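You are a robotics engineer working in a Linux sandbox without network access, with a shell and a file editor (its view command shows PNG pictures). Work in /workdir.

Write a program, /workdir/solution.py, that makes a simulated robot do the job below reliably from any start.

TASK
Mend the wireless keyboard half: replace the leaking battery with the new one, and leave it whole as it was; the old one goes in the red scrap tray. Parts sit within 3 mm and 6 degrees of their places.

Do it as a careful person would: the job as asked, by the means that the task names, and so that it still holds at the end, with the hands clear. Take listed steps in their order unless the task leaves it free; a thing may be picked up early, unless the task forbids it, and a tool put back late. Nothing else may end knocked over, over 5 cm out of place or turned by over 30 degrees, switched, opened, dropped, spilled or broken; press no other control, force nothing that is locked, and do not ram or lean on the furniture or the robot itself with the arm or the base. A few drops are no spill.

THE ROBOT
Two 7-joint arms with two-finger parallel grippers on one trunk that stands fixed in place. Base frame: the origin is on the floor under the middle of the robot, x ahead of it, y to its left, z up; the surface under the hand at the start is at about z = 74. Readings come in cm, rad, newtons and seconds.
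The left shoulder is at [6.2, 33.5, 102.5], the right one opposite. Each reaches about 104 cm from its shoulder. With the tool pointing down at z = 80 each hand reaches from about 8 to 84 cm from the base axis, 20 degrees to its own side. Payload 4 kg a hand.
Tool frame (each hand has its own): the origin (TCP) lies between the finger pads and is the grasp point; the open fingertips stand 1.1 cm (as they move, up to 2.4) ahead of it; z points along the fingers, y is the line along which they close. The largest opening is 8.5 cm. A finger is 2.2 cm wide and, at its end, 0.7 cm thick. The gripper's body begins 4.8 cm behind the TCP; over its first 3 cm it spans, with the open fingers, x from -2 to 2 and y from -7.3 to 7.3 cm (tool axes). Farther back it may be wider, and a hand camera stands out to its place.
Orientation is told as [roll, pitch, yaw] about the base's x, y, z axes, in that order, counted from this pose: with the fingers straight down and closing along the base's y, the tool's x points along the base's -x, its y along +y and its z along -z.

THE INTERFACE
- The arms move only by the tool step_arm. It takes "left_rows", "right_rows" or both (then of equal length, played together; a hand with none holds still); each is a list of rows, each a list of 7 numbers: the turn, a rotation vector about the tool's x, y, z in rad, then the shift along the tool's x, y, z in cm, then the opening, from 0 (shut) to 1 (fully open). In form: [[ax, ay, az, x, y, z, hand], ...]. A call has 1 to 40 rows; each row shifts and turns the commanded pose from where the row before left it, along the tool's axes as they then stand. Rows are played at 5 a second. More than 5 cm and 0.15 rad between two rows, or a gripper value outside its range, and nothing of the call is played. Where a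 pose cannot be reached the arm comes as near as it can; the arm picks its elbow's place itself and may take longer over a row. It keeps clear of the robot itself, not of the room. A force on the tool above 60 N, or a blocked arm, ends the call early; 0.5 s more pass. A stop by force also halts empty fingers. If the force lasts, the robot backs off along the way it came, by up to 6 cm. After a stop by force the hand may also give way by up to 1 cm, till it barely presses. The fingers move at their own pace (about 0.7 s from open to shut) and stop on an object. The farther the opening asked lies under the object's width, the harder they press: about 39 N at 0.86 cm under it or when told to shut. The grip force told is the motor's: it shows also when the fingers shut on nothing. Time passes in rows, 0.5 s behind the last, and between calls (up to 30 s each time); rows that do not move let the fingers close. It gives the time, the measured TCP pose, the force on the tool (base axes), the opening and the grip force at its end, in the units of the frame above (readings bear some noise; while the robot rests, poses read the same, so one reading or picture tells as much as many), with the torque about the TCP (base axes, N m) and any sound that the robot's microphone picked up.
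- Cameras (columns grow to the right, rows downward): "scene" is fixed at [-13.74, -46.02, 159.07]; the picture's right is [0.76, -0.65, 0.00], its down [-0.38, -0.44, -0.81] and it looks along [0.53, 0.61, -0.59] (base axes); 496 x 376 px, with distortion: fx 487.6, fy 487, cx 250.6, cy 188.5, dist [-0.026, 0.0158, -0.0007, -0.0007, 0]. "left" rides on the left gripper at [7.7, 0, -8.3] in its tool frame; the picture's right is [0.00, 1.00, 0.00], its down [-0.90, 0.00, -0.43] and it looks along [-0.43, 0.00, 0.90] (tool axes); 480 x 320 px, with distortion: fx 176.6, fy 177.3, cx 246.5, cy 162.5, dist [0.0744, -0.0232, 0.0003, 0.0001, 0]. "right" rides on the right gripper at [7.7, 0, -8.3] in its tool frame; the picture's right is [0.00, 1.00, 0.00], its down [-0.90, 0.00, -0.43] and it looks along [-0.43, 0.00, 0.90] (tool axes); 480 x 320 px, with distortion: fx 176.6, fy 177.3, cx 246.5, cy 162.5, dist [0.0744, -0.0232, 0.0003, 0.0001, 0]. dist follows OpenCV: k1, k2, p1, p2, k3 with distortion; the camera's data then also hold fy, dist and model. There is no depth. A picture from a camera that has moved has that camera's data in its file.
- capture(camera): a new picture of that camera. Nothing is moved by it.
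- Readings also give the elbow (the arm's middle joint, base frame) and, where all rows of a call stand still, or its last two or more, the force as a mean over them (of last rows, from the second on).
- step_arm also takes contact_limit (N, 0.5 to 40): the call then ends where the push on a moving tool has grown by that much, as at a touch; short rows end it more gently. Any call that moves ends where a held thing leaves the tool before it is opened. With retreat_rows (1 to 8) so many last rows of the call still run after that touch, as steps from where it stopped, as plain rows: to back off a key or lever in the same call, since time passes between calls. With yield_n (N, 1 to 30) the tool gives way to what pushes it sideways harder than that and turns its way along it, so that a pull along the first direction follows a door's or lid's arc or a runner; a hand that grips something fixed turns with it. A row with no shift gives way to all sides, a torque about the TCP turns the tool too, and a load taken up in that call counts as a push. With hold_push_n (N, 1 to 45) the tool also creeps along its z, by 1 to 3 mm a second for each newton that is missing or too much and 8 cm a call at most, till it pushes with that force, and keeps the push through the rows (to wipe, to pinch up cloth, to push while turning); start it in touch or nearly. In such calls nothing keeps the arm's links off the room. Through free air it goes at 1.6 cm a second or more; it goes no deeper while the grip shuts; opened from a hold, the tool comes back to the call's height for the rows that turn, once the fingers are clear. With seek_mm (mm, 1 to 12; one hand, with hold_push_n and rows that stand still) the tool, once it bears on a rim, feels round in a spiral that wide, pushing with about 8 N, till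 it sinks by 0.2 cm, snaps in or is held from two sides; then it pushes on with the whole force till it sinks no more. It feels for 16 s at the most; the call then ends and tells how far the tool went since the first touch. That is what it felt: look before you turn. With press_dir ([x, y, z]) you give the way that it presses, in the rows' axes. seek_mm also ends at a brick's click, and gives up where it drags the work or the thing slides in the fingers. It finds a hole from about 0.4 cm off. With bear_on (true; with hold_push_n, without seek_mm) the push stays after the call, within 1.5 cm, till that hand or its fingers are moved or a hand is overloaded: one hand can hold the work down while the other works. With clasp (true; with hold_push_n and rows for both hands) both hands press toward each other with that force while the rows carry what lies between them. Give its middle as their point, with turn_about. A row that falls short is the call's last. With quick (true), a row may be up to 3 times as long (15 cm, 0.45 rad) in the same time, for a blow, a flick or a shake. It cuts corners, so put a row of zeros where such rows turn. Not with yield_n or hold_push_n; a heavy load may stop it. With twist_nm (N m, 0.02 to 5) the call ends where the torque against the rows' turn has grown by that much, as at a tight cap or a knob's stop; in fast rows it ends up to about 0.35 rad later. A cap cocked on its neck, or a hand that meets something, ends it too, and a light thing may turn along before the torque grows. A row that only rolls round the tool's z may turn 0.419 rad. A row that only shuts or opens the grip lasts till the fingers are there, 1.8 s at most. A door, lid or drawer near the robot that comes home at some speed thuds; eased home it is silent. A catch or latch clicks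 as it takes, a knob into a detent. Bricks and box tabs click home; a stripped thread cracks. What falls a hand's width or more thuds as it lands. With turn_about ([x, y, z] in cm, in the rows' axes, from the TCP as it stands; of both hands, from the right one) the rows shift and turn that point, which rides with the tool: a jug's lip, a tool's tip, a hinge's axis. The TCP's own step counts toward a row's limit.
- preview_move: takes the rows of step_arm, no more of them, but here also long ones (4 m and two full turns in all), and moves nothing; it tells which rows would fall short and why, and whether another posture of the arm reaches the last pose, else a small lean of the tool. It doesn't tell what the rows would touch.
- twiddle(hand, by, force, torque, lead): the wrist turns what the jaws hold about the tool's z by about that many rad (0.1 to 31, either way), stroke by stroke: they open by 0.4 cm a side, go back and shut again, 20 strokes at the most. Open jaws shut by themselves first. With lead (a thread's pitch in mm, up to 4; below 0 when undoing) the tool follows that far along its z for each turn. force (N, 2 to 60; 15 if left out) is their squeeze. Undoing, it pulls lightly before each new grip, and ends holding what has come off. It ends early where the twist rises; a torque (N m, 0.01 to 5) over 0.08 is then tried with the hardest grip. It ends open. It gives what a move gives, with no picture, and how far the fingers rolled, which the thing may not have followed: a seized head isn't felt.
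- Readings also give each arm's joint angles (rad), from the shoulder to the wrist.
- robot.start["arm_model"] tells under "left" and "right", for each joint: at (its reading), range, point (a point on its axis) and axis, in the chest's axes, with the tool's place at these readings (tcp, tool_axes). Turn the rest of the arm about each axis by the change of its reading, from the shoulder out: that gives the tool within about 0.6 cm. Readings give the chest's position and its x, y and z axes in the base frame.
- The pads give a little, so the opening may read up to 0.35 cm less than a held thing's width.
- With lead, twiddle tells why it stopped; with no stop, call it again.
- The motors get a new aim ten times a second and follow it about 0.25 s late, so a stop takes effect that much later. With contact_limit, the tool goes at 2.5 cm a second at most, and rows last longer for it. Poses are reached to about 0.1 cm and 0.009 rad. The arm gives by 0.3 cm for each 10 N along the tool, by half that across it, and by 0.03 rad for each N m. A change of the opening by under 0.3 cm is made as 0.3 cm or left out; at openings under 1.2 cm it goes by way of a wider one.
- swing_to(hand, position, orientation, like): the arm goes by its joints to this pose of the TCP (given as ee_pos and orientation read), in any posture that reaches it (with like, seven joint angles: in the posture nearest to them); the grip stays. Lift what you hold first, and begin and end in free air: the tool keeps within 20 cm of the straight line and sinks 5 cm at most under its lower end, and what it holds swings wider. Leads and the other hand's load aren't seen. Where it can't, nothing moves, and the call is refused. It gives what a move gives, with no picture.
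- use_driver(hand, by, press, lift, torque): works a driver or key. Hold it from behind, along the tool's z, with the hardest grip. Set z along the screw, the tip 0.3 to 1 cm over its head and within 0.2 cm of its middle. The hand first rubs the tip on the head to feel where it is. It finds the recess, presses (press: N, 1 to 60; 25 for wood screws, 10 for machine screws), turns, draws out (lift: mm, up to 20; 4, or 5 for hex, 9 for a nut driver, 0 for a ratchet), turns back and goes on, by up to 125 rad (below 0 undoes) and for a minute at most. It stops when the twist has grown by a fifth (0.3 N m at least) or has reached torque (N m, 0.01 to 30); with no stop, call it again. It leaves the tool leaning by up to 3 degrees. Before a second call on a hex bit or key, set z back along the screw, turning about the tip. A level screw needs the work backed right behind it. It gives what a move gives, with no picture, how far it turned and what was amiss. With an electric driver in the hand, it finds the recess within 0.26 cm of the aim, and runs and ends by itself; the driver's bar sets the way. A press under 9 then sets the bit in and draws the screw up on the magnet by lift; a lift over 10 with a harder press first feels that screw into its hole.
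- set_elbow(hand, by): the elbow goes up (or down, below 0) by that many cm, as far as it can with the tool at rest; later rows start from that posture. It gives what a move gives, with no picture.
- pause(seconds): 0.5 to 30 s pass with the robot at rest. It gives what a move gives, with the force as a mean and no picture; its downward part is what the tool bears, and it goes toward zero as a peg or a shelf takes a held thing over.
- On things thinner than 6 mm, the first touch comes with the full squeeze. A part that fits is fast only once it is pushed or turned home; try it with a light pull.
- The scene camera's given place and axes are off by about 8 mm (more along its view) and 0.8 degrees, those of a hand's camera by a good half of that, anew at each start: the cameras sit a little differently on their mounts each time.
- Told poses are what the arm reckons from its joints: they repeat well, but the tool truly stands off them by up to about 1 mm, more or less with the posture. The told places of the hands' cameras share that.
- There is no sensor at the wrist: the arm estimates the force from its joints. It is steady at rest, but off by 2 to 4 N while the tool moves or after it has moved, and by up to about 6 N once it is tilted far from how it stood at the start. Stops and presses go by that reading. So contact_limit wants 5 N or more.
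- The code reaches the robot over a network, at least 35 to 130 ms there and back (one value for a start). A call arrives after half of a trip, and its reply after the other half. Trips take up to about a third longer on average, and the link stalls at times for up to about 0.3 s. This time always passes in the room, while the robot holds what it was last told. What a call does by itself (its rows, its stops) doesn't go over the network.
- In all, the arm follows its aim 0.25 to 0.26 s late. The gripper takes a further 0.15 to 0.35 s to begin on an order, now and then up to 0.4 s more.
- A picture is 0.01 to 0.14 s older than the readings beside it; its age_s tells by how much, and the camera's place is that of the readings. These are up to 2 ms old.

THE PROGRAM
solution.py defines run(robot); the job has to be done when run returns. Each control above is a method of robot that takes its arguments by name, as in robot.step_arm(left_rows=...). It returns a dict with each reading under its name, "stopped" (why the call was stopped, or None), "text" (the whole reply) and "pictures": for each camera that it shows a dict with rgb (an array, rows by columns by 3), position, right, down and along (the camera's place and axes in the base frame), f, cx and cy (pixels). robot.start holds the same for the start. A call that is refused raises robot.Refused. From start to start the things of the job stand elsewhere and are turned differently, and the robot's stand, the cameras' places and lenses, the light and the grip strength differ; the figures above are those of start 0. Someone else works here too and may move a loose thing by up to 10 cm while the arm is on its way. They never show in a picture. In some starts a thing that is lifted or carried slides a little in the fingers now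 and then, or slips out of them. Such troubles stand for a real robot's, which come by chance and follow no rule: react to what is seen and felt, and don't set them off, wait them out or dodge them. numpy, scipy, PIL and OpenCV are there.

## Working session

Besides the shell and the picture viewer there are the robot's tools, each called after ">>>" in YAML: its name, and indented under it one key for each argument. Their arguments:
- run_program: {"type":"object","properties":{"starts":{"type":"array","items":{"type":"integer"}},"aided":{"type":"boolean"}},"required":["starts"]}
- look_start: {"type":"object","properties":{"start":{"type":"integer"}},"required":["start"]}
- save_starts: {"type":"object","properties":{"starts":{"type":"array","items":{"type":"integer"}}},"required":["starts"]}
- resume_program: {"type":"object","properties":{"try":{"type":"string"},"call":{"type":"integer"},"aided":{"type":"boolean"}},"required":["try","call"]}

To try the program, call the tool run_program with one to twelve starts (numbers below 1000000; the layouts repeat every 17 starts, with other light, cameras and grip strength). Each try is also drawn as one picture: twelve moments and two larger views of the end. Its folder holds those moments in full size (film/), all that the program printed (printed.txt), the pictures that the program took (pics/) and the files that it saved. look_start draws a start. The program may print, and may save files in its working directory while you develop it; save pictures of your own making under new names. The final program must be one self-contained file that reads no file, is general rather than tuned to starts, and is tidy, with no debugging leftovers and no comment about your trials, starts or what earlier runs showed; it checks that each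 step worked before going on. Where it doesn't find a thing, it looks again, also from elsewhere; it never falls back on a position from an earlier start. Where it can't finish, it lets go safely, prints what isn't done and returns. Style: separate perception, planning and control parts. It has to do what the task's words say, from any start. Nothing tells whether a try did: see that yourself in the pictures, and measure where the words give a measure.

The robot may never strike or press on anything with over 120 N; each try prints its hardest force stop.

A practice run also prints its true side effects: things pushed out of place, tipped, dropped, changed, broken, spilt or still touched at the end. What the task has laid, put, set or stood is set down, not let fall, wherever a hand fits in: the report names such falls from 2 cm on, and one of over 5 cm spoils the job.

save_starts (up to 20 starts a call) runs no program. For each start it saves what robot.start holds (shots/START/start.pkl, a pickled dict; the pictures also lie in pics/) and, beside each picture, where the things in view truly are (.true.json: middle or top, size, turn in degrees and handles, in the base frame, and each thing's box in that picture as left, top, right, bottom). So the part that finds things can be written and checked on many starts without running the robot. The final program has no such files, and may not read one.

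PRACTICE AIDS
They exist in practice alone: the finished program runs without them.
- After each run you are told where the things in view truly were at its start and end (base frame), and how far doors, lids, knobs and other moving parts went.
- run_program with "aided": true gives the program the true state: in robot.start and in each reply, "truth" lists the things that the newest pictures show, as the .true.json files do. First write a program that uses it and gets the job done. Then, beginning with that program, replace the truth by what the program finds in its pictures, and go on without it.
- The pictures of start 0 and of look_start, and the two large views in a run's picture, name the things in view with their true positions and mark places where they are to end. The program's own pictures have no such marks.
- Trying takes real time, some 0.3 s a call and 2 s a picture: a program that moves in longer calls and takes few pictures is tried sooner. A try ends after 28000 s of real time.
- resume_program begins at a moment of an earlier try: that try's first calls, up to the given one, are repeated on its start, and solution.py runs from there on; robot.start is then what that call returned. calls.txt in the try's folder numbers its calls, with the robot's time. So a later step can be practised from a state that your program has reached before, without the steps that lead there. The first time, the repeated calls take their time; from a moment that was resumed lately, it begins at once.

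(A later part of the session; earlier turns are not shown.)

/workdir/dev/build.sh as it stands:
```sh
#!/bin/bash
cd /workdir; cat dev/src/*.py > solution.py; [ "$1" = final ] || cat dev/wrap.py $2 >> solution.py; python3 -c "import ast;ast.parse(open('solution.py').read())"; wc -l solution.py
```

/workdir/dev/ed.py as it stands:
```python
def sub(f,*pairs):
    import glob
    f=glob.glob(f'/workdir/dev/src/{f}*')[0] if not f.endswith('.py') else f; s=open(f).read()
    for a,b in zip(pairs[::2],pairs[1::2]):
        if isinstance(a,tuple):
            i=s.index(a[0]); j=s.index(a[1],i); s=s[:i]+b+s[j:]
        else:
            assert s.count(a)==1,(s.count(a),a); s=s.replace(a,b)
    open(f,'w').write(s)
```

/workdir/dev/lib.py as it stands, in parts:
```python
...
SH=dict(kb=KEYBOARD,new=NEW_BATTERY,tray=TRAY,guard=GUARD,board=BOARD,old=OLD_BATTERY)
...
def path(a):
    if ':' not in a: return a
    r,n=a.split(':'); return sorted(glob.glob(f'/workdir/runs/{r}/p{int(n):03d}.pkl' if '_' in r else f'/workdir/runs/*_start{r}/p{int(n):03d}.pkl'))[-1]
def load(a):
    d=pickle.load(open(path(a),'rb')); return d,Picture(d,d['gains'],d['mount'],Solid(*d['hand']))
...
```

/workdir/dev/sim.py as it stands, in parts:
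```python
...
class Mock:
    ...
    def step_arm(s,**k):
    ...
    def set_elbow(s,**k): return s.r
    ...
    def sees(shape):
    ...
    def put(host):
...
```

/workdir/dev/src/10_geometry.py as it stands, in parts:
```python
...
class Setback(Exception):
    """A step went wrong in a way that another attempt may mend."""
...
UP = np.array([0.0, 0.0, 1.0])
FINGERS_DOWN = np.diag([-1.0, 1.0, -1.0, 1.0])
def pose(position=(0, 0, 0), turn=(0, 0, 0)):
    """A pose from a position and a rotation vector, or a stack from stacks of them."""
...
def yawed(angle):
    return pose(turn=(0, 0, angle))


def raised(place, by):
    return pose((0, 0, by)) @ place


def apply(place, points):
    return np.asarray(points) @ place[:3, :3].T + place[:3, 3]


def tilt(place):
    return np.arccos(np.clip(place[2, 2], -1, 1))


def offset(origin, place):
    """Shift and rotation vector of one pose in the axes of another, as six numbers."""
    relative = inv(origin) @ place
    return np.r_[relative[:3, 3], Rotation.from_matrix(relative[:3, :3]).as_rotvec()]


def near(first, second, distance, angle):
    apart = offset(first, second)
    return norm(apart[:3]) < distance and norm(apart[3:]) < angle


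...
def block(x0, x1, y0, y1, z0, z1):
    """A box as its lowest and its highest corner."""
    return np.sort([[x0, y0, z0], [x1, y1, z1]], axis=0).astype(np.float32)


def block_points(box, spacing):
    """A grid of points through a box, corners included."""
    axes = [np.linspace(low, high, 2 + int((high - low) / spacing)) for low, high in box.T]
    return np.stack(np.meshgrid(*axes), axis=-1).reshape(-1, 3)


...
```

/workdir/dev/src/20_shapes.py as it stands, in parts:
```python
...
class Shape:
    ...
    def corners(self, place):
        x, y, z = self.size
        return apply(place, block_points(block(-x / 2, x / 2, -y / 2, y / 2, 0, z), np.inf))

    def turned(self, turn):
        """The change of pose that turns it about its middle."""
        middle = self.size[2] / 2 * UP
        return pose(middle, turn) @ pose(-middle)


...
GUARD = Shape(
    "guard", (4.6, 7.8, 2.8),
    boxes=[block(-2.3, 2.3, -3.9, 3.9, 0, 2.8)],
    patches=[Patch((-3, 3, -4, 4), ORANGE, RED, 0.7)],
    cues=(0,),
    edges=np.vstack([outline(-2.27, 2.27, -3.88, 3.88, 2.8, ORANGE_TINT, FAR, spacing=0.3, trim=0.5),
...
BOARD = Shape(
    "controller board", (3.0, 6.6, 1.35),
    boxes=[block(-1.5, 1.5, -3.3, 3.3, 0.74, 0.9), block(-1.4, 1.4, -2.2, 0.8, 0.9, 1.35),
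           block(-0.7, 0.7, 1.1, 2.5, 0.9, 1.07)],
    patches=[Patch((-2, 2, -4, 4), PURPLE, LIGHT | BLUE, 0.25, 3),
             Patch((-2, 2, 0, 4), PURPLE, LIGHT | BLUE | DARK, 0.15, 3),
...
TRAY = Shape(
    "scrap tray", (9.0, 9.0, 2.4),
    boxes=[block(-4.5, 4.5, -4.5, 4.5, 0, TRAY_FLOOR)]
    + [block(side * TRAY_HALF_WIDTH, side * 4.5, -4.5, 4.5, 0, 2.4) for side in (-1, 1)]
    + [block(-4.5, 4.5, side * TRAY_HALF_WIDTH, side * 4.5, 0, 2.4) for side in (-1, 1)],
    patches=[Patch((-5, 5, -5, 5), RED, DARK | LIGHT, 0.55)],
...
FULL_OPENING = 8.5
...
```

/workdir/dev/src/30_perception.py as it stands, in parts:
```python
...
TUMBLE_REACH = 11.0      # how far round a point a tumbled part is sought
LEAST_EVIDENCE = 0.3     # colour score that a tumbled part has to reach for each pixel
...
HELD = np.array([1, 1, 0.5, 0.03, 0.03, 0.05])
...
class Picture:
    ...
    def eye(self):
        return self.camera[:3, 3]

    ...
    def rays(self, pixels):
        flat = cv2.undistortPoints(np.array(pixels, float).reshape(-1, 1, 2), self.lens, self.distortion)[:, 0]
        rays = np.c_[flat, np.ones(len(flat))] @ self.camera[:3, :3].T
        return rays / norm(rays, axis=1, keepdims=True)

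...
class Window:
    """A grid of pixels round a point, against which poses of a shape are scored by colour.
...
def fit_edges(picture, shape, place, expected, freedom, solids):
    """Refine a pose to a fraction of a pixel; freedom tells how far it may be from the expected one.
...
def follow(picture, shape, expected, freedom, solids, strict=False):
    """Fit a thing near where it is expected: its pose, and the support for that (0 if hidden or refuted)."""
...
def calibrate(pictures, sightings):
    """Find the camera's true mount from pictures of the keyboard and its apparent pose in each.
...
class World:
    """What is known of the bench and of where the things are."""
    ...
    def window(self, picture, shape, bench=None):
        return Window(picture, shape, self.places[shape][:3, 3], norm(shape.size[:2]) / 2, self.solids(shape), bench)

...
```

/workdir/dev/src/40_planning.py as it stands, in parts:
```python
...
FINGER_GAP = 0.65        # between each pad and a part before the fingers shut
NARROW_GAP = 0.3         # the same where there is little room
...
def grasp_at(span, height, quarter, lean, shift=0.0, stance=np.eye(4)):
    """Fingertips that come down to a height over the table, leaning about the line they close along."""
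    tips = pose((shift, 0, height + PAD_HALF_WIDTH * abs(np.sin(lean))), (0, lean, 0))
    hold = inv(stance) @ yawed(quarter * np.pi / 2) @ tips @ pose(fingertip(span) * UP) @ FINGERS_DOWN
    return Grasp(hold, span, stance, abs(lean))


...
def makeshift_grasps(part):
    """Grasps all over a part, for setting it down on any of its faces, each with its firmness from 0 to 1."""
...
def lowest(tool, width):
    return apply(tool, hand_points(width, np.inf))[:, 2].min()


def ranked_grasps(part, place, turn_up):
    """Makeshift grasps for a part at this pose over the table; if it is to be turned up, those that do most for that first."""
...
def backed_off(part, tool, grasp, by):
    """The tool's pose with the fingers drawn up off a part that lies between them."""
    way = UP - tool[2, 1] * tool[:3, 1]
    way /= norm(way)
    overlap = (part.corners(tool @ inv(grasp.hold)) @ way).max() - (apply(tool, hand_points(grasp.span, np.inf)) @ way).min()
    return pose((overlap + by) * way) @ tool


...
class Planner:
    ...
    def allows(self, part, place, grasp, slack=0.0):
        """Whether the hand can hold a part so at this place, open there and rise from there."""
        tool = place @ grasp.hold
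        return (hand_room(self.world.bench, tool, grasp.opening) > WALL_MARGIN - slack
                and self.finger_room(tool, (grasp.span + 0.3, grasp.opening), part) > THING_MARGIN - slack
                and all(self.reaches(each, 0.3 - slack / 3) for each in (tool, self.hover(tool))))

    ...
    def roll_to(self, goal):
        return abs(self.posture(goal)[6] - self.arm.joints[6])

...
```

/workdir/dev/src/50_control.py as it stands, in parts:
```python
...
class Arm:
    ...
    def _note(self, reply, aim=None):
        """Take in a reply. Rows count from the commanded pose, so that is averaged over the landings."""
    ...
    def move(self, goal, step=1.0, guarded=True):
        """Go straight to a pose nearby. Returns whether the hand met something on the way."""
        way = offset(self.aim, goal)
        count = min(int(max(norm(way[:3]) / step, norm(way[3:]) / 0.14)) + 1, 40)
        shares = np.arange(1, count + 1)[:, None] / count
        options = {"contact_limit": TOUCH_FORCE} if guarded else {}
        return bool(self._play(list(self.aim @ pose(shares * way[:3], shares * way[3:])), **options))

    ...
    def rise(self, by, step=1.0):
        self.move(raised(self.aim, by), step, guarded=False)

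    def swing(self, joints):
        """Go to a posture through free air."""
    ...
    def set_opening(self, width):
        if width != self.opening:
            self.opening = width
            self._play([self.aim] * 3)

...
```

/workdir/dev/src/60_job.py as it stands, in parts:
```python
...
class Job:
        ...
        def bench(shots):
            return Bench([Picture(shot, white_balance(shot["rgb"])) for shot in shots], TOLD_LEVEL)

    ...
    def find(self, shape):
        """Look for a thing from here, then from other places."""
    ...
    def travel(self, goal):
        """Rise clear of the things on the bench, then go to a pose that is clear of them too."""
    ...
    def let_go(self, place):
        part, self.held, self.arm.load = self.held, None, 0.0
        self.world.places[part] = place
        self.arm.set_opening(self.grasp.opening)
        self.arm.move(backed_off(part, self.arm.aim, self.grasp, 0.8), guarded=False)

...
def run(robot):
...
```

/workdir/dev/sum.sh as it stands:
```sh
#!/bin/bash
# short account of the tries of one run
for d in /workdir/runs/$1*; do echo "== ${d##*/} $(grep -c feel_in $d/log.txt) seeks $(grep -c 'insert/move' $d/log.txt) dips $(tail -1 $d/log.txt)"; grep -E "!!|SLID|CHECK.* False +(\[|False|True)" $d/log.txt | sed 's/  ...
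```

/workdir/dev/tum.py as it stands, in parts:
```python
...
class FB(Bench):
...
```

```bash
cd /workdir/dev && export OMP_NUM_THREADS=1 OPENBLAS_NUM_THREADS=1; cat > tum3.py <<'E'
exec(open('/workdir/dev/tum.py').read().split("def one")[0])
def one(f):
    t=pickle.load(open(f,'rb'))
    if 'seen' not in t: return None
    L=[load(os.path.dirname(f)+f'/p{n:03d}.pkl') for n in t['pics']]; d=L[-1][0]; ps=[p for _,p in L]; sh=SH[t['part']]
    W=World(FB(d,t['seen'])); W.places={SH[k]:v for k,v in d['places'].items()}; T=d['truth'].get(t['part'],dict(centre=t['middle'],tilt=-1)); t0=time.time(); P=search_tumbled(ps,sh,t['middle'],W); t0=time.time()-t0
    off=abs((T['centre']-t['middle'])[:2]).max()
    if P is None: return f[14:-4],t['part'],T['tilt'],off,np.nan,np.nan,t0
    return f[14:-4],t['part'],T['tilt'],off,norm(sh.corners(P).mean(0)-T['centre']),np.degrees(tilt(P))-T['tilt'],t0
if __name__=='__main__':
    cv2.setNumThreads(1)
    R=[r for r in Pool(2).map(one,[f for a in sys.argv[1:] for f in sorted(glob.glob(f'/workdir/runs/{a}.pkl'))],1) if r]
    a=np.array([r[4:] for r in R]); print(len(R),'median',np.nanmedian(abs(a),0),'p90',np.nanpercentile(abs(a),90,axis=0))
    for r in R:
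        if (np.isnan(r[4]) and r[3]<11) or r[4]>.45 or abs(r[5])>5: print(*r[:3],np.array(r[3:6]))
E
timeout 500 python3 tum3.py '*/t*'; python3 - <<'E'
from ed import sub
sub('30', ('def search_tumbled(', 'def calibrate('), '''def likely_spots(pictures, part, middle, world):
    """The few points of the bench round a middle over which all pictures best agree on a part's colours."""
    points = middle + block_points(block(*[-TUMBLE_REACH, TUMBLE_REACH] * 2, 0.6, 4.2), 0.6)
    windows = [Window(picture, part, middle, TUMBLE_REACH + 2, world.solids(part), world.bench) for picture in pictures]
    votes = sum(np.sqrt(window.evidence(points)) for window in windows) ** 4
    spots = middle + block_points(block(*[-TUMBLE_REACH, TUMBLE_REACH] * 2, 0, 0), 1)
    apart = cdist(spots[:, :2], points[:, :2]) / norm(part.size)
    for _ in range(3):
        best = np.argmax(np.maximum(0.6 - apart, 0) @ votes)
        votes[apart[best] < 0.7] = 0
        yield spots[best]


def fit_tumbled(pictures, part, spot, world):
    """The pose of a part near a spot that fits the colours in all pictures best, and its score for each pixel."""
    solids = world.solids(part)
    windows = [Window(picture, part, spot + UP, norm(part.size) / 2 + 2, solids, world.bench) for picture in pictures]
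    body = np.vstack([block_points(box, 2) for box in part.boxes])
    hull = np.vstack([body, part.corners(np.eye(4))])

    def places(x, face):
        """Poses from the position of the part's middle, its lean and its yaw."""
        return (pose(spot + x[:, :3], x[:, 3:] * (1, 1, 0)) @ pose(turn=x[:, 3:] * UP) @ face
                @ pose(-part.size[2] / 2 * UP))

    def score(poses):
        """Colour scores, less for poses that are high, afloat or sunk into other things."""
        gap = world.gap(np.array([apply(place, hull) for place in poses]), part)
        flaw = np.maximum(gap.min(axis=1) - 0.1, 0) + np.maximum(-gap[:, :len(body)].min(axis=1) - 0.05, 0)
        return sum(window.scores(poses) for window in windows) / (1 + flaw + 0.1 * abs(gap.mean(axis=1)))

    fits = []
    bounds = [(-2.2, 2.2), (-2.2, 2.2), (0.3, 5), (-1.8, 1.8), (-1.8, 1.8), (-1.9, 1.9)]
    for face in pose(turn=np.pi * np.eye(4, 3)):
        best = differential_evolution(lambda x, face: -score(places(x.T, face)), bounds, (face,), "randtobest1bin",
                                      maxiter=70, popsize=10, tol=0.002, recombination=0.9, seed=0, polish=False,
                                      updating="deferred", vectorized=True)
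        fits.append(places(best.x[None], face)[0])
    scores = score(np.array(fits))
    place = fits[np.argmax(scores)]
    return place, scores.max() / max(sum(window.area(place) for window in windows), 200), scores.max()


def right_side_up(pictures, guard, world):
    """The guard's colours are the same from above and below. Its slots tell its top, or else how it last lay."""
    def merit(place):
        slots = max(fit_edges(picture, GUARD, place, place, HELD, world.solids(GUARD))[1] for picture in pictures)
        slots /= len(GUARD.edges)
        return 4 * (slots > 0.4) + slots + place[:3, 2] @ (world.places[GUARD][:3, 2] - 1.5 * UP)

    return max((guard, guard @ GUARD.turned((0, np.pi, 0))), key=merit)


def search_tumbled(pictures, part, middle, world):
    """Seek a part that may lie anyhow round a point in pictures from several sides: its pose, or None."""
    for spot in likely_spots(pictures, part, middle, world):
        place, evidence, _ = fit_tumbled(pictures, part, spot, world)
        if evidence > LEAST_EVIDENCE:
            return right_side_up(pictures, place, world) if part is GUARD else place
    return None


''', '''    def area(self, place):''', '''    def evidence(self, points):
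        """How much the colour seen at each point speaks for the shape."""
        ray = np.argmax((points - self.eye) @ self.rays.T, axis=1)
        return np.maximum(self.gain.max(axis=0)[ray], 0) * (norm(points - self.eye, axis=1) < self.sight[ray])

    def area(self, place):''')
sub('10','from scipy.optimize import least_squares\n','from scipy.optimize import differential_evolution, least_squares\nfrom scipy.spatial.distance import cdist\n')
E
timeout 400 python3 tum3.py '*/t*'
```

```text
65 median [0.21 2.   4.2 ] p90 [0.29 4.39 6.45]
020_start10/t242 old 90 [0.69  nan  nan]
020_start10/t266 old 90 [9.65  nan  nan]
021_start11/t159 board 5 [  0.18   2.96 163.53]
021_start14/t709 guard 0 [ 0.08  0.54 12.36]
021_start14/t939 old 0 [ 0.34  0.95 17.98]
021_start14/t984 new 0 [0.23 0.29 5.79]
65 median [0.17 0.94 6.42] p90 [ 0.23  3.87 14.35]
020_start10/t156 board 0 [0.1  0.16 5.68]
020_start10/t242 old 90 [ 0.69  0.07 -5.04]
021_start16/t300 board 0 [0.1  0.16 5.73]
```

```bash
cd /workdir/dev && export OMP_NUM_THREADS=1 OPENBLAS_NUM_THREADS=1; python3 - <<'E'
from ed import sub
sub('30', ''', 200), scores.max()
''', ''', 200)
''', 'place, evidence, _ = ', 'place, evidence = ')
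sub('20', '''    clicks: bool = False
''', '''    clicks: bool = False
    on_edge: float = np.pi / 2   # its tilt when it is stood on a side
''', 'seat=2.6, grip=0.33, clicks=True)', 'seat=2.6, grip=0.33, clicks=True, on_edge=1.34)')
sub('40', '''    for turn in np.pi / 2 * np.array([(0, 0, 0), (0, 1, 0), (0, -1, 0), (1, 0, 0), (-1, 0, 0), (0, 2, 0)]):
''', '''    sides = part.on_edge * np.array([(0, 1, 0), (0, -1, 0), (1, 0, 0), (-1, 0, 0)])
    for turn in ((0, 0, 0), *sides, (0, np.pi, 0)):
''', '''for grasp, firmness in found if firmness > 0.25]''', '''for grasp, firmness in found if firmness > 0.25 and grasp.closing_axis < 2]''',
'''self.limits[5, 0] = 0    #''', '''self.limits[5, 0] = 0.15     #''',
'''        self.world, self.arm, self.chain = world, arm, arm.chain
''', '''        self.world, self.arm, self.chain = world, arm, arm.chain
        self.balked = []         # poses at which the hand failed to grip
''',
('        for gap, slack in ((FINGER_GAP', '        raise Setback(f"there is no room to grip'), '''        for gap, slack in ((FINGER_GAP, 0.0), (NARROW_GAP, 0.0), (NARROW_GAP, 0.2), (NARROW_GAP, 0.4)):
            for grasp in (makeshift._replace(gap=gap) for makeshift in makeshifts):
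                if self.allows(part, place, grasp, slack) and not self.has_balked(place @ grasp.hold):
                    return grasp, host is TRAY
''', '''    def hover(self, tool, part=None''', '''    def has_balked(self, tool):
        return any(near(tool, other @ yawed(turn), 0.6, 0.3) for other in self.balked for turn in (0, np.pi))

    def hover(self, tool, part=None''',
'''            return grasp.lean + 0.1 * (not grasp.across) + unseen + 0.03 * self.roll_to(place @ grasp.hold)
''', '''            return (grasp.lean + 0.1 * (not grasp.across) + unseen + self.has_balked(place @ grasp.hold)
                    + 0.03 * self.roll_to(place @ grasp.hold))
''')
sub('50', ('    def _play(', '    def follow('), '''    def _order(self, control, aim=None, **arguments):
        try:
            return self._note(control(**arguments), aim)
        except self.robot.Refused as refusal:
            raise Refusal(refusal) from None

    def _play(self, poses, **options):
        steps = [offset(before, after) for before, after in zip([self.aim] + poses, poses)]
        options[f"{self.hand}_rows"] = [np.r_[step[3:], step[:3], self.opening / FULL_OPENING].tolist() for step in steps]
        return self._order(self.robot.step_arm, poses[-1], **options)

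''', '''            self.swing(aloft)
''', '''            with contextlib.suppress(Refusal):
                self.swing(aloft)
''', '''self._note(self.robot.set_elbow(hand=self.hand, by=float(drift[2])), here)''', '''self._order(self.robot.set_elbow, here, hand=self.hand, by=float(drift[2]))''',
('        stopped = self._note(self.robot.swing_to', '        if stopped:'), '''        stopped = self._order(self.robot.swing_to, hand=self.hand, position=goal[:3, 3].tolist(),
                              orientation=orientation.tolist(), like=joints.tolist())
''', '''self._note(self.robot.step_arm(**rows, hold_push_n=10, seek_mm=2, press_dir=(-self.tool[2, :3]).tolist()))''',
'''self._order(self.robot.step_arm, **rows, hold_push_n=10, seek_mm=2, press_dir=(-self.tool[2, :3]).tolist())''',
'''class Arm:''', '''class Refusal(Setback):
    """The robot would not make a move."""


class Arm:''')
E
cat sim.py; cat sim1.py
```

```text
# planning-only simulator: perfect sight, kinematic arm, a mover
exec(open('/workdir/dev/lib.py').read())
from multiprocessing import Pool
import traceback
NM={'wireless keyboard half':KEYBOARD,'new battery':NEW_BATTERY,'red scrap tray':TRAY}
class Mock:
    Refused=KeyError
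    def __init__(s,d): s.start=d; s.r=dict(d); s.ch={h:Chain(d,h) for h in('left','right')}; s.room=99; s.lee=9; s.J=None; s.n=0; s.gap=9
    def set(s,h,q,T=None):
        T=s.ch[h].forward(q)[0] if T is None else T; s.r[h+'_joint angles']=q; s.r[h+'_ee_pos']=T[:3,3]; s.r[h+'_orientation']=Rotation.from_matrix((T@FINGERS_DOWN)[:3,:3]).as_euler('xyz'); return s.r
    def step_arm(s,**k):
        h='left' if 'left_rows' in k else 'right'; J=s.J; s.r['text']=''; s.r['stopped']=None; s.n+=1
        if h!=J.arm.hand: return s.r
        q=np.array(s.r[h+'_joint angles']); T=J.arm.aim
        for r in k[h+'_rows']:
            assert norm(r[:3])<.1501 and norm(r[3:6])<5.001,r
            T0=T; T=T@pose(r[3:6],r[:3]); q2=s.ch[h].posture(T,q)
            if q2 is None: s.lee=-9; continue
            if abs(q2-q).max()>1.2: s.lee=min(s.lee,-5)
            q=q2; s.lee=min(s.lee,s.ch[h].leeway(q)); s.room=min(s.room,hand_room(J.world.bench,T,round(J.arm.width,1)))
            w=r[6]*8.5
            if w==0:
                if not s.held:
                    p=min(PARTS,key=lambda p:norm(apply(s.true[p],(0,0,p.grip))-apply(T,(0,0,2.3)))+9*(p is not J.cur)); s.held=p; s.hold=inv(T)@s.true[p]
                w=s.held.size[np.argmax(abs(s.hold[1,:3]))]; P=T@s.hold; seat=s.true[KEYBOARD]@pose((5.6,0,s.held.seat))
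                inkb=norm((P-seat)[:2,3])<.3; fl=seat[2,3] if inkb else 74.4 if norm((P-s.true[TRAY])[:2,3])<2 else 74
                lo=s.held.corners(P)[:,2].min()
                if lo<fl-.01 and r[5]>0:
                    T=raised(T,fl-lo); s.r['stopped']='touch'; s.r['text']='heard snap'*int(inkb)
                s.true[s.held]=T@s.hold
            else: s.held=None
            s.r[h+'_width']=w
            if s.r['stopped']: break
        return s.set(h,q,T)
    def set_elbow(s,**k): return s.r
    def swing_to(s,hand,like,**k): return s.set(hand,np.array(like))
def trial(a):
    st,seed=a; rng=np.random.default_rng([st,seed]); d=pickle.load(open(f'/workdir/shots/{st}/start.pkl','rb')); M=Mock(d); J=M.J=Job(M); M.held=None; M.true={}; other={}; ev=[]
    for f in glob.glob(f'/workdir/shots/{st}/pics/*true.json'):
        for t in json.load(open(f))['things']:
            if 'centre' in t and t['name'] in NM: M.true[NM[t['name']]]=tp(t)
            elif 'centre' in t and 'leaflet' not in t['name'] and 'controller' not in t['name']: other[t['name']]=t
    if len(M.true)<3: return f'{a} no truth'
    W=J.world; b=W.bench
    for p in W.lodgers(KEYBOARD): M.true[p]=M.true[KEYBOARD]@pose((5.6,0,p.seat))
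    b.depth=28.5; L=apply(inv(b.frame),b.grid); m=(L[...,0]>0)&(L[...,0]<b.depth)&(L[...,1]<0)&(L[...,1]>-75)
    for t in other.values(): m&=~(abs(apply(inv(tp(t)),b.grid)[...,:2])<np.array(t['size'][:2])/2+1).all(-1)
    b.seen=m*MAT
    for k in (KEYBOARD,TRAY,NEW_BATTERY): W.record(k,M.true[k])
    mover=[None,NEW_BATTERY,NEW_BATTERY,GUARD,BOARD,NEW_BATTERY,TRAY,KEYBOARD][seed%8]; done=[]
    def sees(shape):
        if shape is mover and shape and not done and (J.host is not None or shape is KEYBOARD):
            done.append(1)
            for i in range(100):
                an=rng.uniform(0,7); P=pose(rng.uniform(5,10)*np.array([np.cos(an),np.sin(an),0]))@M.true[shape]@yawed(rng.uniform(-.4,.4))
                pts=apply(P,block_points(block(-shape.size[0]/2,shape.size[0]/2,-shape.size[1]/2,shape.size[1]/2,0,0),1))
                if J.planner.free_radius(shape,pts).min()>1.5 or shape is KEYBOARD and apply(inv(b.frame),pts)[:,0].min()>0 and b.room(pts).min()>1 and min(norm(pts-M.true[k][:3,3],axis=1).min() for k in(TRAY,NEW_BATTERY))>6:
                    M.true[shape]=P; ev.append(f'moved {shape.name[:5]} {apply(inv(b.frame),P[:3,3])[:2].round()} r{norm((P[:3,3]-J.arm.chain.shoulder)[:2]):.0f}'); break
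            for p in W.lodgers(KEYBOARD): M.true[p]=M.true[KEYBOARD]@pose((5.6,0,p.seat))
        for k,v in M.true.items(): W.record(k,v)
        J.picture=None; return True
    J.sees=sees; W.locate=lambda *a,**k:True
    def ft(part):
        W.tumbled.add(part); mid,vs=next(J.planner.rounds(part))
        if len(vs)<4: ev.append(f'{len(vs)} views')
        for v in vs: J.travel(v)
        sees(None)
        if W.lies_in(part,None): W.tumbled.discard(part)
    J.find_tumbled=ft; put0=J.put; victim=[PARTS[seed%4]] if seed>=100 else []
    if victim: mover=None
    def put(host):
        if J.held in victim:
            p=victim.pop(); tn=np.pi/2*np.array([(0,1,0),(0,-1,0),(0,2,0),(0,2,0),(1,0,0)][rng.integers(5)]); S=p.turned(tn); S=raised(S,-p.corners(S)[:,2].min())
            while 1:
                P=pose(W.levelled(W.seat(p))[:3,3]+(*rng.uniform(-12,12,2),0),rng.uniform(0,7)*UP)@S
                pts=apply(P,block_points(block(-p.size[0]/2,p.size[0]/2,-p.size[1]/2,p.size[1]/2,0,p.size[2]),.7)); pts[:,2]=75
                if 0.05<W.gap(pts,p).min() and b.bare[b.cells(pts)].all(): break
            M.true[p]=P; M.held=None; J.arm.load=0; J.arm.opening=1; ev.append(f'drop {p.name[:5]} {np.degrees(tilt(S)):.0f} gap {W.gap(pts,p).min():.1f}'); raise Dropped('x')
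        return put0(host)
    J.put=put
    g0=J.planner.grasp
    def g(p,h):
        r,f=g0(p,h); e=f'{p.name[:3]}:{np.degrees(tilt(W.places[p]@r.hold@FINGERS_DOWN)):.0f}/{np.degrees(r.lean):.0f}{"xyz"[r.closing_axis]}>{np.degrees(tilt(r.stance)):.0f}'+'n'*(r.gap<.5)
        if (r.lean or not r.across or (h and not f) or p in W.tumbled) and ev[-1:]!=[e]: ev.append(e)
        return r,f
    J.planner.grasp=g
    t=time.process_time(); res='ok'; c0=J.carry
    def carry(h):
        try: return c0(h)
        except Setback as e: raise Unfinished(e)
    J.carry=carry
    try:
        for q in J.planner.first_swings(): J.arm.swing(q)
        for v in J.planner.calibration_views(): J.travel(v)
        for _,p,h in STEPS: J.cur=p; J.host=h; J.bring(p,h)
    except (Unfinished,Setback) as e: res=f'FAIL {e}'
    except Exception: res='CRASH '+repr(traceback.format_exc()[-160:])
    return f'{st}.{seed} {res} room {M.room:.1f} lee {M.lee:.2f} n {M.n} {time.process_time()-t:.0f}s {" ".join(ev)}'
if __name__=='__main__':
    cv2.setNumThreads(1)
    for r in Pool(2).imap(trial,[(s,k) for s in eval(sys.argv[1]) for k in eval(sys.argv[2])]): print(r,flush=True)
import sys; A=eval(sys.argv[1])
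from sim import *
if __name__=='__main__':
    for r in Pool(2).imap(trial,A): print(r[:190],flush=True)
```

```bash
cd /workdir/dev && export OMP_NUM_THREADS=1 OPENBLAS_NUM_THREADS=1; python3 - <<'E'
from ed import sub
sub('60', ('    def pick(', '        self.held, self.final, arm.load'), '''    def approach(self, part, host):
        """Bring the open hand over a part. Returns the grasp, and whether it can take the part to its host."""
        for looks in range(5):
            grasp, final = self.planner.grasp(part, host)
            hover = self.planner.hover(self.world.places[part] @ grasp.hold)
            if looks and near(self.arm.tool, hover, 0.8, 0.1) and self.arm.opening == grasp.opening:
                return grasp, final
            self.travel(hover)
            self.arm.set_opening(grasp.opening)
            self.find(self.world.hosts.get(part, part))
        raise Setback(f"the {part.name} does not stay where it is seen")

    def grip(self, part, grasp):
        """Lower the fingers round a part, with a last look on the way, and shut them. Returns whether they have it."""
        arm, world, seen = self.arm, self.world, self.world.places[part]
        if arm.move(backed_off(part, seen @ grasp.hold, grasp, 0.5)):
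            return False
        if not self.sees(world.hosts.get(part, part)) or not near(seen, world.places[part], 0.5, 0.15):
            raise Setback(f"the {part.name} has moved")
        goal = world.places[part] @ grasp.hold
        if arm.move(goal, step=0.3) and not near(arm.tool, goal, 0.25, 0.1):
            return False
        arm.set_opening(0.0)
        return abs(arm.width - grasp.span) < 0.45

    def pick(self, part, host):
        """Grip a part and lift it clear."""
        arm, world, planner = self.arm, self.world, self.planner
        grasp, final = self.approach(part, host)
        if not self.grip(part, grasp):
            planner.balked.append(world.places[part] @ grasp.hold)
            arm.set_opening(grasp.opening)
            raise Setback(f"the fingers could not get hold of the {part.name}")
''', '''        else:
            raise Setback(f"the {part.name} did not go into its seat")
''', '''        else:
            self.final = False
            raise Setback(f"the {part.name} did not go into its seat")
''', ('        arm = self.arm\n        try:\n            if self.held:', '\n\ndef run('), '''        arm, level, self.final = self.arm, self.world.bench.level, False
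        with contextlib.suppress(Setback, Unfinished):
            if arm.load:
                self.put(None)
        with contextlib.suppress(Setback):
            if arm.load:
                arm.move(raised(arm.tool, level - arm.tool[2, 3]), step=0.2)
                self.let_go(arm.tool @ inv(self.grasp.hold))
        with contextlib.suppress(Setback):
            arm.rise(max(level + 16 - arm.tool[2, 3], 0), step=2)
''')
E
timeout 560 python3 sim.py 'range(17)' '[0,101]' | cut -c1-150
```

```text
0.0 ok room 1.0 lee 0.44 n 112 2s new:12/12y>0
0.101 ok room 1.0 lee 0.44 n 194 13s drop contr 90 gap 0.6 con:25/12y>77n con:42/35y>0 new:12/12y>0
1.0 ok room 1.2 lee 0.36 n 109 3s new:35/35y>0
1.101 FAIL the controller board did not end in its place room 1.1 lee 0.36 n 359 9s drop contr 180 gap 0.7 con:0/0x>180
2.0 ok room 1.3 lee 0.48 n 109 2s new:0/0x>0
2.101 FAIL the controller board did not end in its place room 3.4 lee 0.37 n 358 8s drop contr 180 gap 0.4 con:0/0x>180
3.0 ok room 1.3 lee 0.34 n 99 2s 
3.101 FAIL the controller board did not end in its place room 5.0 lee 0.34 n 363 8s drop contr 180 gap 0.4 con:0/0x>180
4.0 ok room 2.6 lee 0.31 n 92 2s 
4.101 ok room 1.4 lee 0.31 n 174 14s drop contr 90 gap 1.0 con:22/35x>77 con:53/24x>0
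5.0 ok room 4.8 lee 0.47 n 120 3s new:35/35y>0
5.101 ok room 1.5 lee 0.32 n 201 6s drop contr 90 gap 0.9 con:22/35y>77 con:42/35y>0 new:35/35y>0
6.0 ok room 2.0 lee 0.33 n 121 3s new:12/12y>0
6.101 FAIL the controller board did not end in its place room 5.3 lee 0.33 n 384 8s drop contr 180 gap 1.0 con:0/0x>180
7.0 ok room 1.8 lee 0.33 n 96 2s 
7.101 ok room 1.3 lee 0.31 n 147 4s drop contr 90 gap 0.3 con:35/55x>0
8.0 ok room 1.7 lee 0.39 n 116 3s new:0/0y>0
8.101 FAIL the controller board did not end in its place room 6.0 lee 0.39 n 369 9s drop contr 180 gap 0.4 con:0/0x>180
9.0 ok room 1.7 lee 0.31 n 96 2s 
9.101 FAIL the controller board did not end in its place room 1.2 lee 0.30 n 378 12s drop contr 180 gap 1.0 con:12/12y>180 con:0/0x>180
10.0 ok room 4.0 lee 0.32 n 97 2s 
10.101 ok room 2.6 lee 0.32 n 190 5s drop contr 90 gap 1.0 con:25/12y>77 con:42/35y>0
11.0 ok room 4.4 lee 0.49 n 95 2s 
11.101 FAIL the controller board did not end in its place room 4.4 lee 0.37 n 370 9s drop contr 180 gap 1.0 con:0/0x>180
12.0 ok room 3.0 lee 0.41 n 100 2s 
12.101 ok room 1.4 lee 0.33 n 182 5s drop contr 90 gap 0.3 con:25/12y>77 con:53/24y>0
13.0 ok room 2.4 lee 0.34 n 96 2s 
13.101 ok room 1.2 lee 0.32 n 178 18s drop contr 90 gap 1.0 con:32/45y>77 con:53/24y>0
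14.0 ok room 1.9 lee 0.31 n 99 2s 
14.101 FAIL the controller board did not end in its place room 2.8 lee 0.31 n 275 6s drop contr 180 gap 0.5 con:0/0x>180 2 views con:0/0x>180 2 views 
15.0 ok room 1.2 lee 0.38 n 111 2s new:45/45x>0
15.101 ok room 1.2 lee 0.34 n 158 3s drop contr 90 gap 1.0 con:45/45y>0 new:45/45x>0
16.0 ok room 2.9 lee 0.41 n 95 2s 
16.101 ok room 3.6 lee 0.41 n 180 15s drop contr 90 gap 1.0 con:32/45y>77 con:53/24y>0
```

```bash
cd /workdir/dev && export OMP_NUM_THREADS=1 OPENBLAS_NUM_THREADS=1; python3 - <<'E'
exec(open('lib.py').read())
p=BOARD; S=p.turned((0,np.pi,0)); t=time.time(); G=makeshift_grasps(p); print(len(G),time.time()-t)
for g,f in G:
    if 1<tilt(g.stance)<2:
        T=S@g.hold; l=lowest(T,g.span)
        if l>-.1 and T[0,1]+T[1,1]>0: print(round(np.degrees(tilt(T@FINGERS_DOWN))),round(np.degrees(g.lean)),g.closing_axis,round(l,2),round(f,2),end=' | ')
print(); print([(round(np.degrees(g.lean)),round(np.degrees(tilt(g.stance)))) for g in ranked_grasps(p,S,True)[:20]])
for lean in (35,45,48,55): g=grasp_at(3,0.2,0,np.radians(lean)); h=grasp_at(3,0.2,0,-np.radians(lean)); print(lean,lowest(g.hold,3),lowest(h.hold,3))
E
```

```text
1906 0.7591402530670166
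58 45 1 0.01 0.27 | 48 55 0 -0.07 0.39 | 48 55 0 0.12 0.26 | 48 55 0 0.09 0.32 | 68 35 0 -0.05 0.33 | 68 35 0 -0.02 0.33 | 58 45 0 0.0 0.32 | 58 45 0 0.03 0.32 | 48 55 0 0.09 0.32 | 
[(0, 180), (0, 180), (0, 180), (0, 180), (0, 180), (0, 180), (0, 180), (0, 180), (0, 180), (0, 180), (0, 180), (0, 180), (12, 180), (12, 180), (12, 180), (12, 180), (0, 180), (0, 180), (0, 180), (0, 180)]
35 0.1999999201851086 0.1999999201851086
45 0.19999992604822658 0.19999992604822658
48 0.1999999282552749 0.1999999282552749
55 0.1999999341583325 -1.092789085664681
```

```bash
cd /workdir/dev && export OMP_NUM_THREADS=1 OPENBLAS_NUM_THREADS=1; python3 - <<'E'
from ed import sub
sub('40','firmness > 0.25','firmness > 0.17','np.linspace(-0.6, 0.6, 9)','np.linspace(-0.6, 0.6, 13)')
E
timeout 560 python3 sim.py 'range(17)' '[100,101,102,103]' | cut -c1-150 | grep -E "FAIL|CRASH|contr 180|lee -|room -|room 0"
```

```text
1.101 ok room 1.2 lee 0.21 n 223 19s drop contr 180 gap 0.7 con:0/0x>180 con:58/45y>77 con:53/24y>0 new:35/35y>0
2.101 ok room 0.9 lee 0.36 n 219 41s drop contr 180 gap 0.4 con:0/0x>180 0 views con:58/45y>77 con:32/45y>0 new:0/0x>0
2.103 FAIL the hand has no way to where it is needed room 1.0 lee 0.33 n 268 31s new:0/0x>0 drop new b 180 gap 1.0 0 views new:0/0x>180 new:35/55x>90 
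3.101 ok room 1.3 lee 0.30 n 207 35s drop contr 180 gap 0.4 con:0/0x>180 con:48/55x>77 con:42/35x>0
3.103 ok room 0.8 lee 0.22 n 197 21s drop new b 180 gap 1.0 2 views new:35/55x>90 new:35/55x>0
6.101 ok room 2.0 lee 0.19 n 201 5s drop contr 180 gap 1.0 con:58/45x>77 con:53/24x>0 new:12/12y>0
7.102 ok room 0.7 lee 0.33 n 169 17s drop leaki 90 gap 0.9 lea:12/12y>90 3 views lea:55/35y>0
7.103 ok room 0.8 lee 0.33 n 168 9s drop new b 90 gap 0.2 3 views new:12/12y>90 3 views new:55/35y>0 3 views
8.101 ok room 2.0 lee 0.32 n 227 24s drop contr 180 gap 0.4 con:0/0x>180 con:58/45y>77 con:53/24y>0 new:0/0y>0
9.101 ok room 1.6 lee 0.23 n 183 6s drop contr 180 gap 1.0 con:48/55x>77 con:42/35x>0
11.101 ok room 4.4 lee 0.29 n 181 11s drop contr 180 gap 1.0 con:48/55x>77 con:42/35x>0
```

```bash
cd /workdir && dev/build.sh
```

```text
1837 solution.py
```

>>> run_program:
  starts: [4,14,17,18,22,27,32,24]
  aided: true

```text
start 4: the program ran to its end; ended at 240 s after 166 calls; force stops 0; side effects: none; picture: runs/022_start4/film.png
truly, at the start (base frame, cm): wireless keyboard half middle [36.4, 25.1, 75.5], turned -79.0 degrees; new battery middle [47.5, 21.1, 74.5], turned -5.0 degrees; controller guard middle [37.5, 19.6, 77.1], turned -79.0 degrees; red scrap tray top [45.0, 5.0, 74.4], turned -90.0 degrees; red scrap tray middle [45.0, 5.0, 75.2], turned -90.0 degrees; macro pad board middle [36.8, -17.0, 76.4], turned -89.0 degrees; four-key switch plate middle [46.2, -17.0, 75.7], turned -91.0 degrees; board rest middle [41.5, -17.0, 74.7], turned -90.0 degrees; battery leaflet middle [63.6, 20.0, 87.3], turned -90.0 degrees
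truly, at the end (base frame, cm): wireless keyboard half middle [36.4, 25.1, 75.5], turned -79.0 degrees; controller guard middle [37.5, 19.6, 77.1], turned -79.0 degrees; leaking battery middle [44.8, 5.2, 74.9], turned -91.0 degrees; red scrap tray top [45.0, 5.0, 74.4], turned -90.0 degrees; red scrap tray middle [45.0, 5.0, 75.2], turned -90.0 degrees; battery leaflet middle [63.6, 20.0, 87.3], turned -90.0 degrees; macro pad leaflet middle [63.7, -35.5, 87.3], turned -90.0 degrees; macro pad base middle [45.0, -37.5, 75.7], turned -90.0 degrees; four-key switch plate middle [46.2, -17.0, 75.7], turned -91.0 degrees; board rest middle [41.5, -17.0, 74.7], turned -90.0 degrees; macro pad board middle [36.8, -17.0, 76.4], turned -89.0 degrees
The battery is replaced and the keyboard is whole.

start 14: the program ran to its end; ended at 247 s after 180 calls; force stops 0; side effects: none; picture: runs/022_start14/film.png
truly, at the start (base frame, cm): wireless keyboard half middle [47.6, 23.2, 75.5], turned -96.0 degrees; new battery middle [58.1, 28.4, 74.5], turned 82.0 degrees; controller guard middle [47.1, 17.6, 77.1], turned -96.0 degrees; red scrap tray top [55.0, 5.0, 74.4], turned -90.0 degrees; red scrap tray middle [55.0, 5.0, 75.2], turned -90.0 degrees; macro pad board middle [46.8, -17.0, 76.4], turned -89.0 degrees; board rest middle [51.5, -17.0, 74.7], turned -90.0 degrees; four-key switch plate middle [56.2, -17.0, 75.7], turned -91.0 degrees; battery leaflet middle [73.4, 22.0, 87.3], turned -90.0 degrees
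truly, at the end (base frame, cm): wireless keyboard half middle [47.6, 23.2, 75.5], turned -96.0 degrees; controller guard middle [47.1, 17.6, 77.1], turned -96.0 degrees; leaking battery middle [54.9, 5.1, 74.9], turned -90.0 degrees; red scrap tray top [55.0, 5.0, 74.4], turned -90.0 degrees; red scrap tray middle [55.0, 5.0, 75.2], turned -90.0 degrees; macro pad base middle [55.0, -37.5, 75.7], turned -90.0 degrees; macro pad leaflet middle [73.7, -35.5, 87.3], turned -90.0 degrees; battery leaflet middle [73.4, 22.0, 87.3], turned -90.0 degrees; four-key switch plate middle [56.2, -17.0, 75.7], turned -91.0 degrees; macro pad board middle [46.8, -17.0, 76.4], turned -89.0 degrees; board rest middle [51.5, -17.0, 74.7], turned -90.0 degrees
The battery is replaced and the keyboard is whole.

start 17: the program ran to its end; ended at 279 s after 199 calls; force stops 0; side effects: none; picture: runs/022_start17/film.png
truly, at the start (base frame, cm): wireless keyboard half middle [54.0, 21.4, 75.5], turned -78.0 degrees; new battery middle [57.4, 43.4, 74.5], turned -102.0 degrees; controller guard middle [55.1, 15.9, 77.1], turned -78.0 degrees; red scrap tray top [55.0, 5.0, 74.4], turned -90.0 degrees; macro pad board middle [46.8, -17.0, 76.4], turned -89.0 degrees; red scrap tray middle [55.0, 5.0, 75.2], turned -90.0 degrees; board rest middle [51.5, -17.0, 74.7], turned -90.0 degrees; four-key switch plate middle [56.2, -17.0, 75.7], turned -91.0 degrees; battery leaflet middle [73.7, 22.5, 87.3], turned -90.0 degrees
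truly, at the end (base frame, cm): wireless keyboard half middle [54.0, 21.4, 75.5], turned -78.0 degrees; controller guard middle [55.1, 15.9, 77.1], turned -78.0 degrees; leaking battery middle [54.8, 5.1, 74.9], turned -91.0 degrees; red scrap tray top [55.0, 5.0, 74.4], turned -90.0 degrees; red scrap tray middle [55.0, 5.0, 75.2], turned -90.0 degrees; battery leaflet middle [73.7, 22.5, 87.3], turned -90.0 degrees; macro pad base middle [55.0, -37.5, 75.7], turned -90.0 degrees; macro pad leaflet middle [73.7, -35.5, 87.3], turned -90.0 degrees; four-key switch plate middle [56.2, -17.0, 75.7], turned -91.0 degrees; board rest middle [51.5, -17.0, 74.7], turned -90.0 degrees; macro pad board middle [46.8, -17.0, 76.4], turned -89.0 degrees
The battery is replaced and the keyboard is whole.

start 18: the program ran to its end; ended at 364 s after 257 calls; force stops 0; side effects: none; picture: runs/022_start18/film.png
truly, at the start (base frame, cm): wireless keyboard half middle [49.8, 24.7, 75.5], turned -42.0 degrees; new battery middle [43.7, 43.0, 74.5], turned -31.0 degrees; controller guard middle [54.0, 21.0, 77.1], turned -42.0 degrees; red scrap tray top [55.0, 5.0, 74.4], turned -90.0 degrees; red scrap tray middle [55.0, 5.0, 75.2], turned -90.0 degrees; macro pad board middle [46.8, -17.0, 76.4], turned -89.0 degrees; board rest middle [51.5, -17.0, 74.7], turned -90.0 degrees; four-key switch plate middle [56.2, -17.0, 75.7], turned -91.0 degrees; battery leaflet middle [73.0, 21.0, 87.3], turned -91.0 degrees
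truly, at the end (base frame, cm): wireless keyboard half middle [49.8, 24.7, 75.5], turned -42.0 degrees; controller guard middle [54.0, 21.0, 77.1], turned -42.0 degrees; leaking battery middle [54.9, 5.1, 74.9], turned -90.0 degrees; red scrap tray top [55.0, 5.0, 74.4], turned -90.0 degrees; battery leaflet middle [73.0, 21.0, 87.3], turned -91.0 degrees; red scrap tray middle [55.0, 5.0, 75.2], turned -90.0 degrees; macro pad leaflet middle [73.7, -35.5, 87.3], turned -90.0 degrees; macro pad base middle [55.0, -37.5, 75.7], turned -90.0 degrees; four-key switch plate middle [56.2, -17.0, 75.7], turned -91.0 degrees; macro pad board middle [46.8, -17.0, 76.4], turned -89.0 degrees; board rest middle [51.5, -17.0, 74.7], turned -90.0 degrees
The battery is replaced and the keyboard is whole.

start 22: the program ran to its end; ended at 322 s after 226 calls; force stops 0; side effects: none; picture: runs/022_start22/film.png
truly, at the start (base frame, cm): wireless keyboard half middle [73.5, -9.4, 75.5], turned -143.0 degrees; new battery middle [88.2, -10.7, 74.5], turned 175.0 degrees; controller guard middle [69.0, -12.7, 77.1], turned -143.0 degrees; red scrap tray top [74.7, -26.9, 74.4], turned 40.0 degrees; macro pad board middle [49.3, -38.1, 76.4], turned -134.0 degrees; board rest middle [52.7, -41.4, 74.7], turned -135.0 degrees; four-key switch plate middle [56.0, -44.7, 75.7], turned -136.0 degrees; red scrap tray middle [74.7, -26.9, 75.2], turned 40.0 degrees; macro pad base middle [40.6, -58.3, 75.7], turned -135.0 degrees; macro pad leaflet middle [55.3, -70.1, 87.3], turned -135.0 degrees
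truly, at the end (base frame, cm): wireless keyboard half middle [73.5, -9.3, 75.5], turned -143.0 degrees; new battery middle [69.1, -12.7, 76.2], turned -143.0 degrees; controller guard middle [69.0, -12.7, 77.1], turned -143.0 degrees; leaking battery middle [75.0, -27.0, 74.9], turned -141.0 degrees; red scrap tray top [74.7, -26.9, 74.4], turned 40.0 degrees; red scrap tray middle [74.7, -26.9, 75.2], turned 40.0 degrees; battery leaflet middle [95.9, -28.7, 87.3], turned -135.0 degrees; macro pad board middle [49.3, -38.1, 76.4], turned -134.0 degrees; board rest middle [52.7, -41.4, 74.7], turned -135.0 degrees; four-key switch plate middle [56.0, -44.7, 75.7], turned -136.0 degrees
The battery is replaced and the keyboard is whole.

start 27: the program ran to its end; ended at 232 s after 167 calls; force stops 0; side effects: none; picture: runs/022_start27/film.png
truly, at the start (base frame, cm): wireless keyboard half middle [48.9, 29.0, 75.5], turned -83.0 degrees; new battery middle [61.4, 24.3, 74.5], turned 145.0 degrees; controller guard middle [49.5, 23.5, 77.1], turned -83.0 degrees; red scrap tray top [60.0, 10.0, 74.4], turned -90.0 degrees; macro pad board middle [51.8, -12.0, 76.4], turned -89.0 degrees; board rest middle [56.5, -12.0, 74.7], turned -90.0 degrees; red scrap tray middle [60.0, 10.0, 75.2], turned -90.0 degrees; four-key switch plate middle [61.2, -12.0, 75.7], turned -91.0 degrees
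truly, at the end (base frame, cm): wireless keyboard half middle [48.9, 29.0, 75.5], turned -83.0 degrees; controller guard middle [49.5, 23.5, 77.1], turned -83.0 degrees; leaking battery middle [59.5, 10.1, 74.9], turned -89.0 degrees; red scrap tray top [60.0, 10.0, 74.4], turned -90.0 degrees; red scrap tray middle [60.0, 10.0, 75.2], turned -90.0 degrees; macro pad base middle [60.0, -32.5, 75.7], turned -90.0 degrees; battery leaflet middle [77.0, 22.9, 87.3], turned -93.0 degrees; macro pad leaflet middle [78.7, -30.5, 87.3], turned -90.0 degrees; macro pad board middle [51.8, -12.0, 76.4], turned -89.0 degrees; board rest middle [56.5, -12.0, 74.7], turned -90.0 degrees; four-key switch plate middle [61.2, -12.0, 75.7], turned -91.0 degrees
The battery is replaced and the keyboard is whole.

start 32: the program ran to its end; ended at 271 s after 208 calls; force stops 0; side effects: none; picture: runs/022_start32/film.png
truly, at the start (base frame, cm): wireless keyboard half middle [53.3, 26.1, 75.5], turned -65.0 degrees; new battery middle [48.6, 43.9, 74.5], turned 35.0 degrees; controller guard middle [55.7, 21.1, 77.1], turned -65.0 degrees; red scrap tray top [55.0, 5.0, 74.4], turned -90.0 degrees; red scrap tray middle [55.0, 5.0, 75.2], turned -90.0 degrees; macro pad board middle [46.8, -17.0, 76.4], turned -89.0 degrees; board rest middle [51.5, -17.0, 74.7], turned -90.0 degrees; four-key switch plate middle [56.2, -17.0, 75.7], turned -91.0 degrees; battery leaflet middle [73.7, 22.5, 87.3], turned -90.0 degrees
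truly, at the end (base frame, cm): wireless keyboard half middle [53.3, 26.1, 75.5], turned -65.0 degrees; controller guard middle [55.7, 21.1, 77.1], turned -65.0 degrees; leaking battery middle [54.8, 5.2, 74.9], turned -90.0 degrees; red scrap tray top [55.0, 5.0, 74.4], turned -90.0 degrees; battery leaflet middle [73.7, 22.5, 87.3], turned -90.0 degrees; red scrap tray middle [55.0, 5.0, 75.2], turned -90.0 degrees; macro pad base middle [55.0, -37.5, 75.7], turned -90.0 degrees; macro pad leaflet middle [73.7, -35.5, 87.3], turned -90.0 degrees; four-key switch plate middle [56.2, -17.0, 75.7], turned -91.0 degrees; macro pad board middle [46.8, -17.0, 76.4], turned -89.0 degrees; board rest middle [51.5, -17.0, 74.7], turned -90.0 degrees
The battery is replaced and the keyboard is whole.

start 24: the program ran to its end; ended at 237 s after 175 calls; force stops 0; side effects: none; picture: runs/022_start24/film.png
truly, at the start (base frame, cm): wireless keyboard half middle [37.6, 24.4, 75.5], turned -91.0 degrees; new battery middle [48.5, 31.8, 74.5], turned 107.0 degrees; controller guard middle [37.6, 18.8, 77.1], turned -91.0 degrees; red scrap tray top [45.0, 5.0, 74.4], turned -90.0 degrees; red scrap tray middle [45.0, 5.0, 75.2], turned -90.0 degrees; macro pad board middle [36.8, -17.0, 76.4], turned -89.0 degrees; board rest middle [41.5, -17.0, 74.7], turned -90.0 degrees; four-key switch plate middle [46.2, -17.0, 75.7], turned -91.0 degrees; battery leaflet middle [63.7, 22.5, 87.3], turned -90.0 degrees
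truly, at the end (base frame, cm): wireless keyboard half middle [37.6, 24.4, 75.5], turned -90.0 degrees; controller guard middle [37.6, 18.8, 77.1], turned -91.0 degrees; leaking battery middle [44.9, 5.0, 74.9], turned -90.0 degrees; red scrap tray top [45.0, 5.0, 74.4], turned -90.0 degrees; macro pad leaflet middle [63.7, -35.5, 87.3], turned -90.0 degrees; red scrap tray middle [45.0, 5.0, 75.2], turned -90.0 degrees; macro pad base middle [45.0, -37.5, 75.7], turned -90.0 degrees; battery leaflet middle [63.7, 22.5, 87.3], turned -90.0 degrees; four-key switch plate middle [46.2, -17.0, 75.7], turned -91.0 degrees; board rest middle [41.5, -17.0, 74.7], turned -90.0 degrees; macro pad board middle [36.8, -17.0, 76.4], turned -89.0 degrees
The battery is replaced and the keyboard is whole.
```

```bash
cd /workdir && cp -r dev/src dev/bak/src_022; dev/sum.sh 022 8 140
```

```text
== 022_start14 0 seeks 4 dips 180   247 END cpu 20
102 159 hold new [-0.21 -0.1 -0.13 4.25 1.24 1.34] SLID
== 022_start17 0 seeks 4 dips 199   279 END cpu 22
107 172 CHECK new kb False [-20.74 5.56 -1.75 -0.01 -0. -0.4 ] [-20.77 5.58 -1.7 0. 0. -0.4 ] False
== 022_start18 0 seeks 3 dips 257   364 END cpu 25
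113 178 CHECK new kb False [-18.08 8.87 -1.74 -0.01 0. 0.69] [-18.16 8.87 -1.7 0. 0. 0.7 ] False
118 184 !! MOVED new [46.0 39.8 74.5] -1.0 -> [37.9 41.0 74.5] -5.0 0
174 268 CHECK new kb False [-18.95 6.78 -1.74 -0.01 -0. 0.65] [-18.91 6.86 -1.7 0. 0. 0.65] False
== 022_start22 0 seeks 3 dips 226   322 END cpu 23
 57 91 !! Dropped a part slipped out of the fingers
 84 128 !! TUMBLED board [ 0.09 -0.1 0.06] tilt 0 true 0 7s
 99 154 hold old [ 0.23 0.19 0.29 -1.72 -0.12 0.88] SLID
141 221 CHECK new kb False [17.7 2.86 -1.73 -0. -0. -0.78] [17.75 3.07 -1.7 0. 0. -0.77] False
== 022_start24 0 seeks 3 dips 175   237 END cpu 22
 39 73 hold guard [ 0.03 0.01 -0.52 0.01 -0.68 0.5 ] SLID
== 022_start27 0 seeks 3 dips 167   232 END cpu 15
 86 134 !! MOVED new [61.4 24.3 74.5] 145.0 -> [59.0 19.5 74.5] 138.0 0
== 022_start32 0 seeks 3 dips 208   271 END cpu 14
109 158 CHECK new kb False [-19.79 1.28 -1.66 -0. 0.01 2.28] [-19.73 1.4 -1.7 0. 0. 2.29] False
== 022_start4 0 seeks 3 dips 166   240 END cpu 22
```

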